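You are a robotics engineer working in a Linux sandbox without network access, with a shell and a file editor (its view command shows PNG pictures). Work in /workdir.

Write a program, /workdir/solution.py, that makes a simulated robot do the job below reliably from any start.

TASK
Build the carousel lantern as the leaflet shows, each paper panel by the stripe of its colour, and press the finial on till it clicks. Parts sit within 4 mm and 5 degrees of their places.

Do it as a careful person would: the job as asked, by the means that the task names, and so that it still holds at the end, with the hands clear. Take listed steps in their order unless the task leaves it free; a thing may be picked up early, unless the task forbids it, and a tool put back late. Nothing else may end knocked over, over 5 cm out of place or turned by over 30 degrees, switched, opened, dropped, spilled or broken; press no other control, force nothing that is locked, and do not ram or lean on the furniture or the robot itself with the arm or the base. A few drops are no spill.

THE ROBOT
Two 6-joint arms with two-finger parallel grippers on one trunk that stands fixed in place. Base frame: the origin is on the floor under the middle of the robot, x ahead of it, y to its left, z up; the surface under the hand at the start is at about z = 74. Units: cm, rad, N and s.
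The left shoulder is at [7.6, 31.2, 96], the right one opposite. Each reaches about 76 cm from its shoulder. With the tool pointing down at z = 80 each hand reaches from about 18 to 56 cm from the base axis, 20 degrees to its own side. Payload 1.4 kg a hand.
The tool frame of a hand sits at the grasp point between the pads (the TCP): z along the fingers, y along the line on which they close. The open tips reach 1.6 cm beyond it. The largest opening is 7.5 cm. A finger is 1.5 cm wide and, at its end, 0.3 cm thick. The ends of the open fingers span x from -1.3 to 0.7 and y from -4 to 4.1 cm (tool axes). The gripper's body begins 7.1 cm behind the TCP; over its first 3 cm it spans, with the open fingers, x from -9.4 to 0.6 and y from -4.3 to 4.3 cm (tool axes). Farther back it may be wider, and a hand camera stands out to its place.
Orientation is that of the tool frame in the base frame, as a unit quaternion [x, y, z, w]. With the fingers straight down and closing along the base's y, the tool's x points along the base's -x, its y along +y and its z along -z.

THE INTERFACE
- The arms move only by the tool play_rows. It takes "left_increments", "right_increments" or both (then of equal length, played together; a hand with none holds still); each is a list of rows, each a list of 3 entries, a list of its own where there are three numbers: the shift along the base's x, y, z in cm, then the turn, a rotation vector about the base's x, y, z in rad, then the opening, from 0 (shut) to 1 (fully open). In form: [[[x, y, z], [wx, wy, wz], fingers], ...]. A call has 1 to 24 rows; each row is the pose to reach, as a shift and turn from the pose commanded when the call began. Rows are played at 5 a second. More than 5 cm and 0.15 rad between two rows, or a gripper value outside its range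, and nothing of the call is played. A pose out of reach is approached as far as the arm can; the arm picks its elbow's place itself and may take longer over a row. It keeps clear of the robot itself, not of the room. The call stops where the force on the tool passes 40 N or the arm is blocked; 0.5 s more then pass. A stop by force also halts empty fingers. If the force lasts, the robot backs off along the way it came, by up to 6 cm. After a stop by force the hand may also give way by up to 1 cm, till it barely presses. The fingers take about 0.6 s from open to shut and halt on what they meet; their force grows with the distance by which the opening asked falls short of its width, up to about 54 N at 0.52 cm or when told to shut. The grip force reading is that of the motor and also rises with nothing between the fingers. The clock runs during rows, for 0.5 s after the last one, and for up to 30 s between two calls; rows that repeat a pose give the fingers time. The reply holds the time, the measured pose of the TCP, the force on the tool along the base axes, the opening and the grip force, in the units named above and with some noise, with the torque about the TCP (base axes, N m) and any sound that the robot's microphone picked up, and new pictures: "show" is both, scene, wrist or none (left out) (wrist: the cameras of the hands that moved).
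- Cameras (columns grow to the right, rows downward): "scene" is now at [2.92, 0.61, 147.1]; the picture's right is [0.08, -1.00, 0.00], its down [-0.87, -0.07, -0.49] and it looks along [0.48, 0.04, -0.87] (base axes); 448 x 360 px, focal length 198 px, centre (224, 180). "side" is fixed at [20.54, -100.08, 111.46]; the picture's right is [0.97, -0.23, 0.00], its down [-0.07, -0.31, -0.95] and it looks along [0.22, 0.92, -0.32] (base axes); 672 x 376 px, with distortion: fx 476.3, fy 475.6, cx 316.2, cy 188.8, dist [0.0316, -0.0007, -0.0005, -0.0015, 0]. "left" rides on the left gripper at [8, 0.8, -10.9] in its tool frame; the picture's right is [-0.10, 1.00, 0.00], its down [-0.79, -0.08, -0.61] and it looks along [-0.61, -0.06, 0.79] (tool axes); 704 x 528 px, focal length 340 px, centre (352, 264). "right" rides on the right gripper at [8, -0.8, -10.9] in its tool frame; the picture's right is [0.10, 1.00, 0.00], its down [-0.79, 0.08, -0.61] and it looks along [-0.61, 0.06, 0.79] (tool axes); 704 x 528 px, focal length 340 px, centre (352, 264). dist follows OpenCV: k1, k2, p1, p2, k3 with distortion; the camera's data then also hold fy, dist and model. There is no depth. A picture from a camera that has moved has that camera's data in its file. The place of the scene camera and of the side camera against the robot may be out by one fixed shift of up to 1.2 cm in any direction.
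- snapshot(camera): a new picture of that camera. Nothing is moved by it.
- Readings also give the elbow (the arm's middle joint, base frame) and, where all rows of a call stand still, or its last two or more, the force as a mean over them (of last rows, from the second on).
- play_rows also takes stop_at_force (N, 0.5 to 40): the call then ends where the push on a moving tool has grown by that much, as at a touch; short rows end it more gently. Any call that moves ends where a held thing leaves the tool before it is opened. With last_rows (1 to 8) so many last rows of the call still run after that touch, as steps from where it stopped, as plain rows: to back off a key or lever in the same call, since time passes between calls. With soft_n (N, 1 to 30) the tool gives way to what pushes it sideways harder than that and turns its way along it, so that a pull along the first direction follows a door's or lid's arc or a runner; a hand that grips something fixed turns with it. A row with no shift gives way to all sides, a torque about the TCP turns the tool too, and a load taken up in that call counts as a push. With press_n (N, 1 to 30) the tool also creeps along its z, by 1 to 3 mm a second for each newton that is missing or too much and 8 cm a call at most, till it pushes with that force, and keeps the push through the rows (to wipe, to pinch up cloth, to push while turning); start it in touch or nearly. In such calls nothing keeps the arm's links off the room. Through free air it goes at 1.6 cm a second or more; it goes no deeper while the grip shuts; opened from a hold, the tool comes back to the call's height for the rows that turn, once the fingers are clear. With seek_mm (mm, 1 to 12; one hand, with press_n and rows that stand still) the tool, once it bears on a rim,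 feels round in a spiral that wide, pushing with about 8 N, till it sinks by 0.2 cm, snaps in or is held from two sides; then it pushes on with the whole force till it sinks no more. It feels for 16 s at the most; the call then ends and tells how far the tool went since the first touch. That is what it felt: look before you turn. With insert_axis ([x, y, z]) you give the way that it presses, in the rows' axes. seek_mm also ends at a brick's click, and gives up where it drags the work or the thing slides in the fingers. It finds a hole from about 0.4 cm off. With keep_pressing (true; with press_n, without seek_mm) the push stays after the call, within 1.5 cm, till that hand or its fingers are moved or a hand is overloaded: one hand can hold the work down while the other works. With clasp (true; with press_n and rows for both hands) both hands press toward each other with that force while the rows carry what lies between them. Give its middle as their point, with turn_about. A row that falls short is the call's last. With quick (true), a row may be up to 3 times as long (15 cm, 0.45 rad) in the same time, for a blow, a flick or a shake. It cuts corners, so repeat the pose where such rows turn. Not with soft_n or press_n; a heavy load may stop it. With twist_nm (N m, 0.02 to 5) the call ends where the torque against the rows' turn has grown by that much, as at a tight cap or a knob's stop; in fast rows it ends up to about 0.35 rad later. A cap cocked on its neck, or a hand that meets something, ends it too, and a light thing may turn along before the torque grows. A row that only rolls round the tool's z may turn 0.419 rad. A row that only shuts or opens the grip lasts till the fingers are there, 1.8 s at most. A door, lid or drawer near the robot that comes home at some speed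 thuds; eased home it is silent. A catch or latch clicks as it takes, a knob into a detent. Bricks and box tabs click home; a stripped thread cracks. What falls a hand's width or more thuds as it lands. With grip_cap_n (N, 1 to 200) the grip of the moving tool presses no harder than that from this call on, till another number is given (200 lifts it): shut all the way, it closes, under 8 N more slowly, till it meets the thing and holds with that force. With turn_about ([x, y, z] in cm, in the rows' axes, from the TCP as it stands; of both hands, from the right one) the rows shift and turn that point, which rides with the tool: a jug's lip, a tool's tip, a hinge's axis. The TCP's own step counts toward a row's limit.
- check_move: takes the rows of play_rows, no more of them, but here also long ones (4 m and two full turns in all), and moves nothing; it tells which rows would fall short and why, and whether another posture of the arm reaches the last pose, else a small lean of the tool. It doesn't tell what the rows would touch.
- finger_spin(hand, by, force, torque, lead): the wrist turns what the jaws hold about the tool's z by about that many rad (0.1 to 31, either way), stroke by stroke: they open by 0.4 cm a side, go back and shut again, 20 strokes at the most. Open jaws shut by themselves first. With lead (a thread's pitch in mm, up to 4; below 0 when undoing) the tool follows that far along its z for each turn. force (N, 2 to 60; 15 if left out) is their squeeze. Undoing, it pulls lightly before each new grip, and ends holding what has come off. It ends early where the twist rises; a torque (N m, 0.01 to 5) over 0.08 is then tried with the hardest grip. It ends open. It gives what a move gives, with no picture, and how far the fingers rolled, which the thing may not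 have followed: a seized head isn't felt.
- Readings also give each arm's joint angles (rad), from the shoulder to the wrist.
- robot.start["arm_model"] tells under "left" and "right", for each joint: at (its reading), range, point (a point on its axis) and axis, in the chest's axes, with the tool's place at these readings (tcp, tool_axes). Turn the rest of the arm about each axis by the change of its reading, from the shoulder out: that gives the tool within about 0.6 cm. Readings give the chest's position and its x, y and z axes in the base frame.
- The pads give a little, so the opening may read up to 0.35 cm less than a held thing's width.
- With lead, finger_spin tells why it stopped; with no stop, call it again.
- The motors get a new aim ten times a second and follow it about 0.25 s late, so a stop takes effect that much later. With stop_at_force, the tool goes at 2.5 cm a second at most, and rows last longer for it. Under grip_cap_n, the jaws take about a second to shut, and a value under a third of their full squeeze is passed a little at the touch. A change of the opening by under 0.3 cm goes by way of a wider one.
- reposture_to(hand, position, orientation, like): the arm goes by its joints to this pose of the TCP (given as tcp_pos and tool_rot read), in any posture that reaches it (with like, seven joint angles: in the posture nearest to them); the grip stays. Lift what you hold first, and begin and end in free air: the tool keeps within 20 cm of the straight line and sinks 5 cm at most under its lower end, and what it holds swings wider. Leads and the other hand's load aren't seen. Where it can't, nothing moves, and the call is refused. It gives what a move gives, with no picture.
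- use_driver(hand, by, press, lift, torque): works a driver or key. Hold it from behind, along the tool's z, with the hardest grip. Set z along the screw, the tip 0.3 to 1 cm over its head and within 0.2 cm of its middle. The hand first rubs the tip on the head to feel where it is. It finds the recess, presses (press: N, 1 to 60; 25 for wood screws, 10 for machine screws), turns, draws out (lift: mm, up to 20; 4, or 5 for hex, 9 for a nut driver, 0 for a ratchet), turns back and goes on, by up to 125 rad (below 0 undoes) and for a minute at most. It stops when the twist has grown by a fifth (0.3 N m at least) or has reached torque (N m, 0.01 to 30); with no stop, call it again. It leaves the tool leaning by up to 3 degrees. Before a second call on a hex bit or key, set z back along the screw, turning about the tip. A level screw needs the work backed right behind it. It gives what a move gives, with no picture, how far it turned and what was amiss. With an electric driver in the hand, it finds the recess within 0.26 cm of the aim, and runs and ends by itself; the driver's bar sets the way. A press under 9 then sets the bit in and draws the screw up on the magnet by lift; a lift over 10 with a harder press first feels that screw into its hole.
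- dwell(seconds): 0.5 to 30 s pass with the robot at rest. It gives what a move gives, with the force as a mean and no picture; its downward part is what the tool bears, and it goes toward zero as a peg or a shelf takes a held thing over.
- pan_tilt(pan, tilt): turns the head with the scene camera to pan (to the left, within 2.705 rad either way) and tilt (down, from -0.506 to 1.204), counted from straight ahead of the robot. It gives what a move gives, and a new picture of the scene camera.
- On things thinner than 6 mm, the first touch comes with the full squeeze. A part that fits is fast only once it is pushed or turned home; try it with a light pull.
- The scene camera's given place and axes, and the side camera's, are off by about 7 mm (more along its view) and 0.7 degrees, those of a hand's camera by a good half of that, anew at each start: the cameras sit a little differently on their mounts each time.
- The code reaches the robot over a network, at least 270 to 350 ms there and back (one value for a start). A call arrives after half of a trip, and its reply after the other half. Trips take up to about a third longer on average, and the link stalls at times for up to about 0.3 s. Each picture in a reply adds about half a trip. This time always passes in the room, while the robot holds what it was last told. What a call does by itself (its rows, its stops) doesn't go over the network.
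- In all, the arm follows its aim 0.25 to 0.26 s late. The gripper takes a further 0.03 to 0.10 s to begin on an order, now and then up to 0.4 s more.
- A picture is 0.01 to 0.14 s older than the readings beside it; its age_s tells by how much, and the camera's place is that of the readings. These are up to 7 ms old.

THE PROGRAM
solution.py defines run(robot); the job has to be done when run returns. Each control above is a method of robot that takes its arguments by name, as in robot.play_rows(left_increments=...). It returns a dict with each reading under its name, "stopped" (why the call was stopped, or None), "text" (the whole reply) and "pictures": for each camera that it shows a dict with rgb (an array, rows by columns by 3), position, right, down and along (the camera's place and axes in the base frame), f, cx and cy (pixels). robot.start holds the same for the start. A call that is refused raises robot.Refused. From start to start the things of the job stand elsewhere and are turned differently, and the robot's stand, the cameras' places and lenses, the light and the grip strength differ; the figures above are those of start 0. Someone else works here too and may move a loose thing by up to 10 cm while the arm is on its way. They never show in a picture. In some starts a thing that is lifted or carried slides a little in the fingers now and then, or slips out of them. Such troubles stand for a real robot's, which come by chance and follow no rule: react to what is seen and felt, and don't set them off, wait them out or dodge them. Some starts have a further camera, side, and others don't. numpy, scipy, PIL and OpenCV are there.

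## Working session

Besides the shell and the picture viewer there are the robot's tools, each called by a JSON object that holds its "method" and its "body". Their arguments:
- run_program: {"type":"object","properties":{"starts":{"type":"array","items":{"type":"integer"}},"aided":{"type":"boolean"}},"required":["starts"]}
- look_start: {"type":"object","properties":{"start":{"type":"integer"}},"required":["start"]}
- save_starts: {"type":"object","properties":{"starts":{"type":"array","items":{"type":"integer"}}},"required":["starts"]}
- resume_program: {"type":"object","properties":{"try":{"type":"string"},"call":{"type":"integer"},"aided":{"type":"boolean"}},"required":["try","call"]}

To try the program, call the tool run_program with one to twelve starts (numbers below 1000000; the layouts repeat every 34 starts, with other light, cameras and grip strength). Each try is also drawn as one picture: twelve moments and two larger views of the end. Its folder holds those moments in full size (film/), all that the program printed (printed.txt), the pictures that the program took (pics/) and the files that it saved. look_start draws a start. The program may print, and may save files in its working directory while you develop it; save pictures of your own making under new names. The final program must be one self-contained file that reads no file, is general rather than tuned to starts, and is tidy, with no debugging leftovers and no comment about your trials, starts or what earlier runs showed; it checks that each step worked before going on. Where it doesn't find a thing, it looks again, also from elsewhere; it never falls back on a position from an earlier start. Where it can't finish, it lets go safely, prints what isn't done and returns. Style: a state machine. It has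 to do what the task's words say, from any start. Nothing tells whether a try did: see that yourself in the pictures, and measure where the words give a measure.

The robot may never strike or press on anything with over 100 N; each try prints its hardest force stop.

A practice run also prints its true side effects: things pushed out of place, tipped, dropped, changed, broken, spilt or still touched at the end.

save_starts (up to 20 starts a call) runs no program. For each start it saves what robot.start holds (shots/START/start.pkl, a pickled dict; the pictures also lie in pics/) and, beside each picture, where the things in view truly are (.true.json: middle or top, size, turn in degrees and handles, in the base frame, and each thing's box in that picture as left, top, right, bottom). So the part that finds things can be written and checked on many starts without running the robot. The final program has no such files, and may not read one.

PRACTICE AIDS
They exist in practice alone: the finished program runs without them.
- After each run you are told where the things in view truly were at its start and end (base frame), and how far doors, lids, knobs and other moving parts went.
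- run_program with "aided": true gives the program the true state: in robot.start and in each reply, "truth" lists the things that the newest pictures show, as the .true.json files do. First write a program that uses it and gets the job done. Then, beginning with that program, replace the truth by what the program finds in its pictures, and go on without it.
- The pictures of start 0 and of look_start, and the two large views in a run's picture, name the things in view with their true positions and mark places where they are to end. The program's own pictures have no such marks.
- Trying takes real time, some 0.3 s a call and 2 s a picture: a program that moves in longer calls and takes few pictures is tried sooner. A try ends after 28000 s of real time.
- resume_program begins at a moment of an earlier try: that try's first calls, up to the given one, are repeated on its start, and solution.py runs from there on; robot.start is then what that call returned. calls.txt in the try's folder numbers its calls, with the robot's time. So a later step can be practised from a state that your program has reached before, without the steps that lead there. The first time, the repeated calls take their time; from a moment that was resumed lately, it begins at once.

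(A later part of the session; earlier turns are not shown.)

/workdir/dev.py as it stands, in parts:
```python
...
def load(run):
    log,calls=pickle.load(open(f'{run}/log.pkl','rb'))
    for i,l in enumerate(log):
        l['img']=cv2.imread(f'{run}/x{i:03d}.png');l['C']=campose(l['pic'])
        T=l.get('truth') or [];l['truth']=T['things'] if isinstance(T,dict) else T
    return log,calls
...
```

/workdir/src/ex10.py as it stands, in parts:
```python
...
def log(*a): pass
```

```bash
cd /workdir && grep -nE '>>|NOTE|FETCH|grip |held|heard' runs/012_start0/log.txt | cut -c1-230; sed -n '/>> down red.*-115/,$p' runs/012_start0/log.txt | cut -c1-200 | head -60
```

```text
33:  64 ==== FETCH post 1 1.30 left cpu 11.41
46:  82 grip post 1 1.75 54.60
51:  85 held mm[-3.2 -1.3 0.1] deg[0.1 1.2 0.1]
111: 133 NOTE call 70 play_rows ['left hand out of reach, approached as far as the arm can: row 1 (row 1: the arm would meet the other arm; short by 0.4 cm and 0.017 rad)'] None
118: 133 >> c post 1 mm[-0.9 0.7 6.1] deg[6.0 4.3 -0.1] byread [-0.6  0.1  6.7] F [-2.1  2.7  1.1] lag [-0.9  1.8  0.8 -0.4 -0.6  1.4]
160: 158 >> b post 1 mm[0.6 -0.1 -10.3] deg[-2.6 -2.8 -0.1] byread [  0.8  -0.3 -10.1] F [-2.5  1.7  0.6] lag [ -1.1   8.9   0.3   5.6 -11.1   0.5]
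167: 161 >> seat post 1 mm[0.2 0.2 -19.5] deg[0.3 -0.0 -0.0] byread [  0.2  -0.7 -19.3] F [-5.3  4.9  3.7] lag [  8.4  23.9  -8.2   0.8 -14.7  10.7]
174: 166 >> DONE post 1 mm[0.2 0.1 -0.0] deg[0.1 -0.1 -0.0]
175: 166 ==== FETCH post 2 1.81 right cpu 18.00
189: 194 grip post 2 1.74 53.60
194: 197 held mm[0.4 -0.5 0.1] deg[0.5 2.3 -0.4]
252: 241 >> c post 2 mm[-1.3 2.9 -0.7] deg[4.7 4.8 0.1] byread [-1.3  2.8 -1.4] F [-4.7 -0.6  7.3] lag [  1.5  35.    2.1 -27.1  -8.3   1.7]
274: 256 >> b post 2 mm[0.4 -0.4 -6.3] deg[-2.2 -3.2 0.0] byread [ 1.1 -0.5 -5.8] F [-2.7  0.8 -0.6] lag [ 0.6 15.4 -2.8  7.9  4.9 -2.7]
281: 259 >> seat post 2 mm[0.5 -0.5 -19.5] deg[0.1 -0.3 -0.5] byread [  0.9  -0.7 -19.8] F [-6.7 -2.2  3.5] lag [  9.2  24.2 -12.5 -13.4 -15.8   1. ]
288: 264 >> DONE post 2 mm[0.3 -0.2 0.4] deg[0.1 0.1 0.6]
289: 264 ==== FETCH red 1.48 right cpu 24.96
302: 288 grip red 0.29 53.10
307: 291 held mm[3.0 -0.2 -0.1] deg[-0.0 -0.8 0.5]
349: 323 >> x red mm[-3.4 -1.0 -11.9] deg[-0.8 2.9 1.6] byread [ -4.8  -1.  -11.1] F [-2.5  1.4 -0.9] lag [ 1.2  7.8 -6.5  8.8 11.5 -2.1]
409: 360 >> u red mm[-0.8 -0.5 -7.9] deg[-1.2 0.5 -0.4] byread [-2.2  0.1 -7.4] F [-2.   0.4  0. ] lag [ 4.5 14.5 -5.4  2.8 -2.2 -2.7]
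436: 373 >> x red mm[-1.9 1.6 0.5] deg[0.8 1.5 -1.0] byread [1.5 5.5 0.9] F [-3.3  1.9  2.1] lag [ -0.1  22.5   7.8  21.6 -13.8   5.6]
501: 414 >> u red mm[0.4 -0.5 -7.7] deg[-1.2 -1.5 0.7] byread [-2.  -0.  -7.1] F [-2.  -0.2 -0.8] lag [ 1.2 15.5 -5.9  4.7 -1.8 -0.5]
563: 454 >> x red mm[-5.5 3.3 1.2] deg[1.2 2.7 -1.8] byread [-2.2  5.9  0.5] F [-4.5  1.1  2.3] lag [  4.4  20.9   7.5  13.2 -18.   -3.3]
627: 497 >> x red mm[-2.8 -0.7 -9.5] deg[-1.8 -1.4 0.0] byread [-2.9 -0.5 -8.5] F [-1.4  0.6  0. ] lag [ 1.7 13.4 -5.4 12.2 -1.8 -3.1]
636: 501 >> down red mm[2.3 -0.8 -45.1] deg[-0.5 -0.2 0.4] byread [  2.1  -1.8 -44.3] F [ 0.7 -0.2  2.4] lag [-5.5  8.3 15.7 -4.1 19.4  2.1]
646: 505 >> down red mm[0.2 -2.3 -80.6] deg[-0.4 0.6 0.0] byread [ -0.   -2.1 -80. ] F [0.5 0.2 2.3] lag [ -3.5   5.   23.1 -21.6  17.8 -17.5]
657: 508 >> down red mm[-1.0 -2.9 -115.6] deg[-0.4 0.5 -0.3] byread [  -0.7   -2.4 -115.3] F [-0.6 -0.9  2.4] lag [ 9.6 12.9 12.7 -8.2 18.  -7. ]
668: 512 >> seat red mm[-3.2 -2.1 -120.8] deg[0.8 1.0 -0.1] byread [  -1.     2.1 -121.9] F [-1.1 -3.5 10.7] lag [ 11.   32.7  36.1 -47.9  -1.8   8.5]
678: 518 >> DONE red mm[1.2 9.2 12.7] deg[2.6 0.1 2.4]
 508 >> down red mm[-1.0 -2.9 -115.6] deg[-0.4 0.5 -0.3] byread [  -0.7   -2.4 -115.3] F [-0.6 -0.9  2.4] lag [ 9.6 12.9 12.7 -8.2 18.  -7. ]
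 512   PIC 132 right call 340
 512     see base 0.80 chi 1 len 196 mm[0.2 -0.2 -0.4] deg[-0.2 -0.1 0.1]
 512     see post 1 0.89 chi 13 len 181 mm[0.2 -0.0 0.1] deg[0.0 0.3 -0.1]
 512     MISS post 2 0.39 chi 5 len 545 
 512     see red 0.67 chi 5 len 55 mm[0.0 -0.0 -0.0] deg[-0.0 -0.0 -0.0]
 512   PIC 133 left call 341
 512     see base 0.68 chi 1 len 159 mm[0.0 -0.1 -0.0] deg[0.0 -0.0 -0.0]
 512     see post 1 0.86 chi 2121 len 282 mm[1.4 0.1 -0.2] deg[-2.9 -0.1 -0.4]
 512     see post 2 0.95 chi 206 len 605 mm[-0.2 0.3 0.5] deg[0.5 0.8 -0.3]
 512     see red 0.95 chi 7 len 660 mm[-0.0 -1.1 0.8] deg[-0.2 0.0 -0.1]
 512 >> seat red mm[-3.2 -2.1 -120.8] deg[0.8 1.0 -0.1] byread [  -1.     2.1 -121.9] F [-1.1 -3.5 10.7] lag [ 11.   32.7  36.1 -47.9  -1.8   8.5]
 518   PIC 134 right call 344
 518     see post 1 0.80 chi 5 len 82 mm[-3.0 0.3 -0.7] deg[-0.0 0.0 0.3]
 518     MISS post 2 0.49 chi 2 len 455 
 518     see red 0.57 chi 0 len 148 mm[-0.7 0.0 0.5] deg[-0.1 0.4 0.9]
 518   PIC 135 left call 345
 518     see base 0.86 chi 2 len 146 mm[-0.2 -0.3 -0.1] deg[-0.0 0.0 -0.0]
 518     see post 1 0.92 chi 1416 len 246 mm[0.7 0.6 -1.4] deg[2.8 0.8 0.2]
 518     see post 2 0.90 chi 144 len 786 mm[1.1 0.4 0.3] deg[-0.5 -0.8 0.0]
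 518     MISS red 0.40 chi 108 len 791 
 518 >> DONE red mm[1.2 9.2 12.7] deg[2.6 0.1 2.4]
 518 rest left 2
 524 before re [ 15.5   3.1 -15.9  27.7 -25.8 -14.6]
 525 after re [  9.5  10.4 -17.5  23.1 -16.5  -9.1]
 527 trail [ 4.6  3.8 12.4 10.  13.1 14.6] [ 7.5 14.2  8.8 16.4 13.1  7.6]
 529 trail [  0.1  -2.6 -16.  -15.1 -21.4 -16.2] [ -5.8 -14.  -18.9 -11.5 -15.  -10.4]
 531 trail [12.6  4.7 10.2 14.8  7.9  5.4] [ 8.2 12.3  9.1 16.1 12.1  7.2]
 533 trail [ -8.1  -5.4 -15.2 -15.6 -15.1  -9.7] [ -6.2 -12.3 -18.2 -12.3 -15.  -10.3]
 533 END cpu 42.42
```

View /workdir/runs/012_start0/film.png

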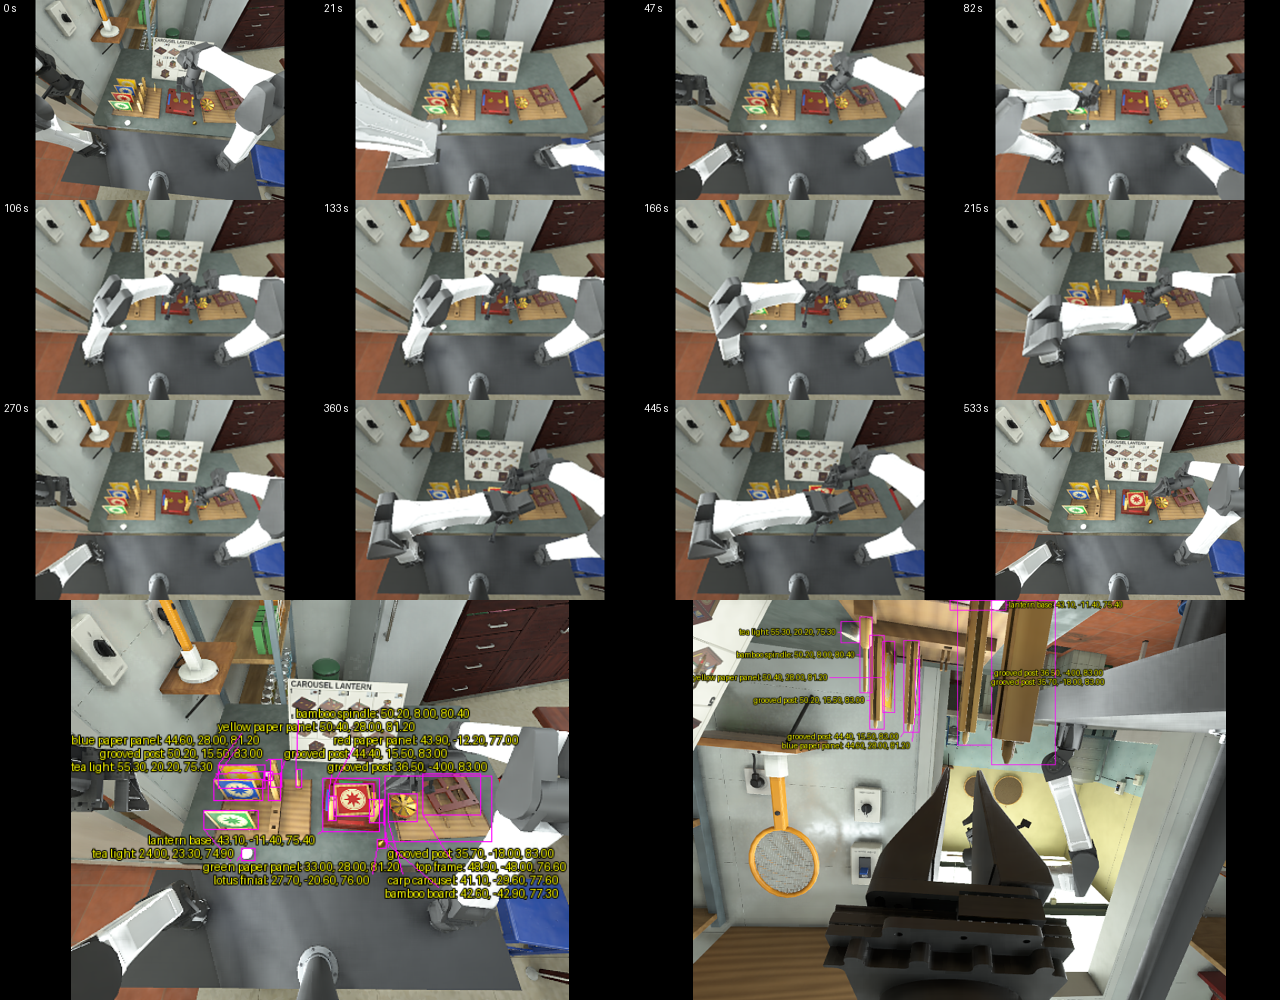

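```bash
cd /workdir && ls runs/012_start0 | grep -v '^p[0-9]'; cat runs/012_start0/printed.txt | head -30; head -12 runs/012_start0/calls.txt | cut -c1-200; for r in 12 16 25 32 20 23 9 0 36 11 7 33; do echo "== $r"; grep -E '(see|MISS) (rack|base)' runs/012_start$r/log.txt | awk '$6>100 || $2=="MISS"' | head -5 | cut -c1-140; done
```

```text
calls.txt
film
film.png
log.txt
pics
printed.txt
solution.py
1 3.1 s play_rows
2 7.6 s play_rows
3 8.9 s pan_tilt
4 9.4 s snapshot
5 20.7 s play_rows
6 26.4 s play_rows
7 29.6 s play_rows
8 30.0 s snapshot
9 33.4 s play_rows
10 33.7 s snapshot
11 37.2 s play_rows
12 37.5 s snapshot
== 12
== 16
== 25
== 32
== 20
== 23
  86     MISS base 0.51 chi 1 len 1169 
  90     MISS base 0.49 chi 5 len 1153 
  93     MISS base 0.53 chi 7 len 1140 
  98     MISS base 0.52 chi 6 len 1112 
 105     MISS base 0.54 chi 7 len 1129 
== 9
== 0
 278     MISS rack 0.54 chi 0 len 318 
== 36
== 11
 229     MISS rack 0.45 chi 1 len 383 
 232     MISS rack 0.38 chi 6 len 271 
== 7
== 33
```

```bash
cd /workdir && cat > t20.py <<'E'
import pickle,glob,zlib,numpy as np
for run in sorted(glob.glob('runs/0*')):
    seq=[]
    try:
        if glob.glob(run+'/log.pkl'):
            L=pickle.load(open(run+'/log.pkl','rb'));L=L[0] if isinstance(L,tuple) else L
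            for e in L: seq.append((e['read'].get('t'),e.get('truth'),{h:e['read'][h+'_tcp_pos'] for h in('left','right')}))
        else:
            for f in sorted(glob.glob(run+'/p[0-9]*.pkl')):
                d=pickle.loads(zlib.decompress(open(f,'rb').read()));seq.append((f[-7:-4],d.get('truth'),None))
    except Exception as ex: print(run,ex);continue
    last={}
    for t,T,tcp in seq:
        if not T: continue
        T=T['things'] if isinstance(T,dict) else T
        for th in T:
            n=th['name'];c=np.array(th['centre'])
            if n in('tea light','bamboo board','lantern base','lotus finial','top frame','carp carousel'):
                S=last.setdefault(n,[]);k=2 if n in('tea light','bamboo board') else 1
                d=[np.linalg.norm(c-x[0]) for x in S]
                if d and min(d)<1: S[int(np.argmin(d))]=(c,t);continue
                if len(S)>=k or (d and min(d)<11 and n=='bamboo board'):
                    i=int(np.argmin(d));print(run,n,'last',S[i],'now',c,t,th['yaw'],tcp);S[i]=(c,t)
                else: S.append((c,t))
E
python t20.py | cut -c1-250 | head -60
```

```text
runs/004_start0 lantern base last (array([ 43.1, -11.4,  75.4]), 34.0) now [41.8 -4.4 75.4] 38.4 -98.0 {'left': [25.68, 47.11, 96.58], 'right': [35.08, -22.52, 82.73]}
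runs/004_start0 tea light last (array([55.3, 20.2, 75.3]), 34.0) now [55.9 21.4 75.3] 38.4 -118.0 {'left': [25.68, 47.11, 96.58], 'right': [35.08, -22.52, 82.73]}
runs/004_start0 carp carousel last (array([ 41.1, -29.6,  77.6]), 34.0) now [ 31.2 -17.4  77.6] 38.4 -98.0 {'left': [25.68, 47.11, 96.58], 'right': [35.08, -22.52, 82.73]}
runs/004_start0 top frame last (array([ 48.9, -48. ,  76.6]), 34.0) now [ 35.  -35.7  76.6] 38.4 94.0 {'left': [25.68, 47.11, 96.58], 'right': [35.08, -22.52, 82.73]}
runs/004_start0 lotus finial last (array([ 27.7, -20.6,  76. ]), 34.0) now [ 24.9 -11.1  76. ] 38.4 39.0 {'left': [25.68, 47.11, 96.58], 'right': [35.08, -22.52, 82.73]}
runs/004_start0 carp carousel last (array([ 31.2, -17.4,  77.6]), 38.4) now [ 29.6 -15.9  77.7] 45.6 -100.0 {'left': [25.68, 47.11, 96.58], 'right': [33.46, 19.07, 93.42]}
runs/004_start0 top frame last (array([ 35. , -35.7,  76.6]), 38.4) now [ 32.8 -34.4  76.6] 45.6 92.0 {'left': [25.68, 47.11, 96.58], 'right': [33.46, 19.07, 93.42]}
runs/004_start0 lotus finial last (array([ 24.9, -11.1,  76. ]), 38.4) now [24.4 -9.6 76. ] 45.6 12.0 {'left': [25.68, 47.11, 96.58], 'right': [33.46, 19.07, 93.42]}
runs/004_start0 bamboo board last (array([ 29.9, -29.5,  77.3]), 38.4) now [42.4 23.9 75.6] 45.6 -95.0 {'left': [25.68, 47.11, 96.58], 'right': [33.46, 19.07, 93.42]}
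runs/004_start0 bamboo board last (array([ 42.6, -42.9,  77.3]), 34.0) now [ 27.8 -28.   77.3] 75.8 -100.0 {'left': [35.71, -3.41, 91.23], 'right': [30.35, -50.36, 100.76]}
runs/009_start0 Error -3 while decompressing data: incorrect header check
runs/010_start12 tea light last (array([30.1, 20.3, 74.9]), '011') now [29.9 20.4 76.7] 012 89.0 None
runs/010_start12 tea light last (array([29.9, 20.4, 76.7]), '012') now [39.9  1.  79.9] 013 93.0 None
runs/010_start12 tea light last (array([39.9,  1. , 79.9]), '015') now [39.8  1.1 78.1] 016 93.0 None
runs/010_start16 tea light last (array([25.7, 17.1, 75.4]), '012') now [34.7  6.1 78.5] 013 87.0 None
runs/010_start16 tea light last (array([34.7,  6. , 78.6]), '015') now [34.4  6.4 77.5] 016 88.0 None
runs/010_start16 tea light last (array([24.1, 30.4, 74.9]), '030') now [23.9 30.4 76.8] 031 151.0 None
runs/010_start16 tea light last (array([34.4,  6.5, 77.1]), '032') now [33.9 -1.2 79.4] 032 88.0 None
runs/010_start16 tea light last (array([33.9, -1.2, 79.4]), '032') now [34.4  6.5 77.1] 033 88.0 None
runs/010_start16 tea light last (array([34.4,  6.5, 77.1]), '033') now [33.8 -1.2 79.4] 033 88.0 None
runs/010_start16 tea light last (array([33.8, -1.2, 79.4]), '033') now [34.4  6.5 77.1] 034 88.0 None
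runs/010_start16 tea light last (array([34.4,  6.5, 77.1]), '034') now [33.8 -1.2 79.4] 034 88.0 None
runs/010_start16 tea light last (array([33.8, -1.2, 79.4]), '034') now [34.4  6.5 77.1] 035 88.0 None
runs/010_start16 tea light last (array([34.4,  6.5, 77.1]), '035') now [34.  -0.7 77.7] 035 88.0 None
runs/010_start16 tea light last (array([34. , -0.7, 77.7]), '035') now [34.4  6.5 77.1] 036 88.0 None
runs/010_start16 tea light last (array([34.4,  6.5, 77.1]), '036') now [34.  -0.7 77.7] 036 88.0 None
runs/010_start16 tea light last (array([34. , -0.7, 77.7]), '036') now [34.4  6.5 77.1] 037 88.0 None
runs/010_start16 tea light last (array([34.4,  6.5, 77.1]), '037') now [34.1 -0.8 77.6] 037 87.0 None
runs/010_start16 tea light last (array([34.1, -0.8, 77.6]), '037') now [34.4  6.5 77.1] 038 88.0 None
runs/010_start16 tea light last (array([34.4,  6.5, 77.1]), '038') now [34.1 -0.8 77.6] 038 87.0 None
runs/010_start16 tea light last (array([34.1, -0.8, 77.6]), '038') now [34.4  6.5 77.1] 039 88.0 None
runs/010_start16 tea light last (array([34.4,  6.5, 77.1]), '039') now [34.  -0.7 77.6] 039 87.0 None
runs/010_start16 tea light last (array([34. , -0.7, 77.6]), '039') now [34.4  6.5 77.1] 040 88.0 None
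runs/010_start16 tea light last (array([34.4,  6.5, 77.1]), '040') now [34.  -0.7 77.6] 040 87.0 None
runs/010_start16 tea light last (array([34. , -0.7, 77.6]), '040') now [34.4  6.5 77.1] 041 88.0 None
runs/010_start16 tea light last (array([34.4,  6.5, 77.1]), '041') now [34.1 -0.8 77.6] 041 86.0 None
runs/010_start16 tea light last (array([34.1, -0.8, 77.6]), '041') now [34.4  6.5 77.1] 042 88.0 None
runs/010_start16 tea light last (array([34.4,  6.5, 77.1]), '042') now [34.1 -0.8 77.6] 042 86.0 None
runs/010_start16 tea light last (array([34.1, -0.8, 77.6]), '042') now [34.4  6.5 77.1] 043 88.0 None
runs/010_start16 tea light last (array([34.4,  6.5, 77.1]), '043') now [34.2 -0.9 77.1] 043 88.0 None
runs/010_start16 tea light last (array([34.2, -0.9, 77.1]), '043') now [34.4  6.5 77.1] 044 88.0 None
runs/010_start16 tea light last (array([34.4,  6.5, 77.1]), '044') now [34.2 -0.9 77.1] 044 88.0 None
runs/010_start16 tea light last (array([34.2, -0.9, 77.1]), '044') now [34.4  6.5 77.1] 045 88.0 None
runs/010_start16 tea light last (array([34.4,  6.5, 77.1]), '045') now [34.1 -0.8 77.2] 045 88.0 None
runs/010_start16 tea light last (array([34.1, -0.8, 77.2]), '045') now [34.4  6.5 77.1] 046 88.0 None
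runs/010_start16 tea light last (array([34.4,  6.5, 77.1]), '046') now [34.1 -0.8 77.2] 046 88.0 None
runs/010_start16 tea light last (array([34.1, -0.8, 77.2]), '046') now [34.4  6.5 77.1] 047 88.0 None
runs/010_start16 tea light last (array([34.4,  6.5, 77.1]), '047') now [34.1 -0.7 77.6] 047 95.0 None
runs/010_start16 tea light last (array([34.1, -0.7, 77.6]), '047') now [34.4  6.5 77.1] 048 88.0 None
runs/010_start16 tea light last (array([34.4,  6.5, 77.1]), '048') now [34.1 -0.7 77.6] 048 95.0 None
runs/010_start16 tea light last (array([34.1, -0.7, 77.6]), '048') now [34.4  6.5 77.1] 049 88.0 None
runs/010_start16 tea light last (array([34.4,  6.5, 77.1]), '049') now [34.  -0.7 77.6] 049 94.0 None
runs/010_start16 tea light last (array([34. , -0.7, 77.6]), '049') now [34.4  6.5 77.1] 050 88.0 None
runs/010_start16 tea light last (array([34.4,  6.5, 77.1]), '050') now [34.  -0.7 77.6] 050 94.0 None
runs/010_start16 tea light last (array([34. , -0.7, 77.6]), '050') now [34.4  6.5 77.1] 051 88.0 None
runs/010_start16 tea light last (array([34.4,  6.5, 77.1]), '051') now [34.1 -0.8 77.6] 051 93.0 None
runs/010_start16 tea light last (array([34.1, -0.8, 77.6]), '051') now [34.4  6.5 77.1] 052 88.0 None
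runs/010_start16 tea light last (array([34.4,  6.5, 77.1]), '052') now [34.1 -0.8 77.6] 052 93.0 None
runs/010_start16 tea light last (array([34.1, -0.8, 77.6]), '052') now [34.4  6.5 77.1] 053 88.0 None
runs/010_start16 tea light last (array([34.4,  6.5, 77.1]), '053') now [34.2 -0.8 77.1] 053 88.0 NoneTraceback (most recent call last):
  File "/workdir/t20.py", line 23, in <module>
    i=int(np.argmin(d));print(run,n,'last',S[i],'now',c,t,th['yaw'],tcp);S[i]=(c,t)
                        ~~~~~^^^^^^^^^^^^^^^^^^^^^^^^^^^^^^^^^^^^^^^^^^^
BrokenPipeError: [Errno 32] Broken pipe
```

```bash
cd /workdir && python - <<'E'
import pickle
st=pickle.load(open('shots/0/start.pkl','rb'))
m=st['arm_model']['left']
print(m.keys() if isinstance(m,dict) else type(m))
for j in m['joints']: print(j)
print(st['text'][:1500])
import zlib,glob,numpy as np
for r in sorted(glob.glob('runs/012*')):
    f=sorted(glob.glob(r+'/p[0-9]*.pkl'))[-1];d=pickle.loads(zlib.decompress(open(f,'rb').read()))
    print(r[-7:],*[np.round(a['errors'][:6]*1e3).astype(int) for a in d['state']['arms']])
E
```

```text
dict_keys(['at', 'range', 'point', 'axis', 'slides', 'tcp', 'tool_axes'])Traceback (most recent call last):
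  File "<stdin>", line 5, in <module>
KeyError: 'joints'
```

```bash
cd /workdir && python - <<'E'
import pickle
st=pickle.load(open('shots/0/start.pkl','rb'))
m=st['arm_model']['left']
print(m['range'],m['at'],m['slides'])
import zlib,glob,numpy as np
for r in sorted(glob.glob('runs/012*')):
    f=sorted(glob.glob(r+'/p[0-9]*.pkl'))[-1];d=pickle.loads(zlib.decompress(open(f,'rb').read()))
    print(r[-7:],*[np.round(a['errors'][:6]*1e3).astype(int) for a in d['state']['arms']])
E
```

```text
[[-2.58309, 3.01942], [-1.53589, 2.05949], [0.0, 0.0], [0.03491, 3.05433], [-1.53589, 1.53589], [0.03491, 3.10669], [-2.05949, 2.05949]] [-0.61645, 0.09163, 0.0, 1.78704, 1.26414, 1.57533, -0.60842] [False, False, False, False, False, False, False]
_start0 [-12   9  -8 -11  27  29] [  0  -7  -8  95  -3 -48]
start11 [  9   3 -13  11 -27 -27] [-19   5 -10 -10  64 -20]
start12 [ -1  29 -15  25   6 -45] [  8 -14   2  -9   0  -8]
start16 [  0  16 -22 -19 -11  51] [-14   5 -13  -5  39 -30]
start20 [-20  17  19  24  50 -14] [  7 -10  -4  -4  -9  11]
start23 [ -1  16 -12 -64  16  -2] [-2 -2 -3  6  1 92]
start25 [ -3   9   0 -46  16  57] [ -6  -8  -8   0  14 -28]
start32 [ -7  11 -11  -1  26   7] [  3 -30   9 -54  -6 -19]
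start33 [  4  15  -9  32 -14   2] [ -3   6   3 -16  24 -38]
start36 [   9    6   -7   16  -33 -114] [ -7  -2  -3   4  20 -25]
_start7 [ -8  12 -11   1  42 -91] [ -7 -11   3 -13  23   6]
_start9 [-4 20 -5 17  4 -1] [  9   2  -3 -19 -29 -51]
```

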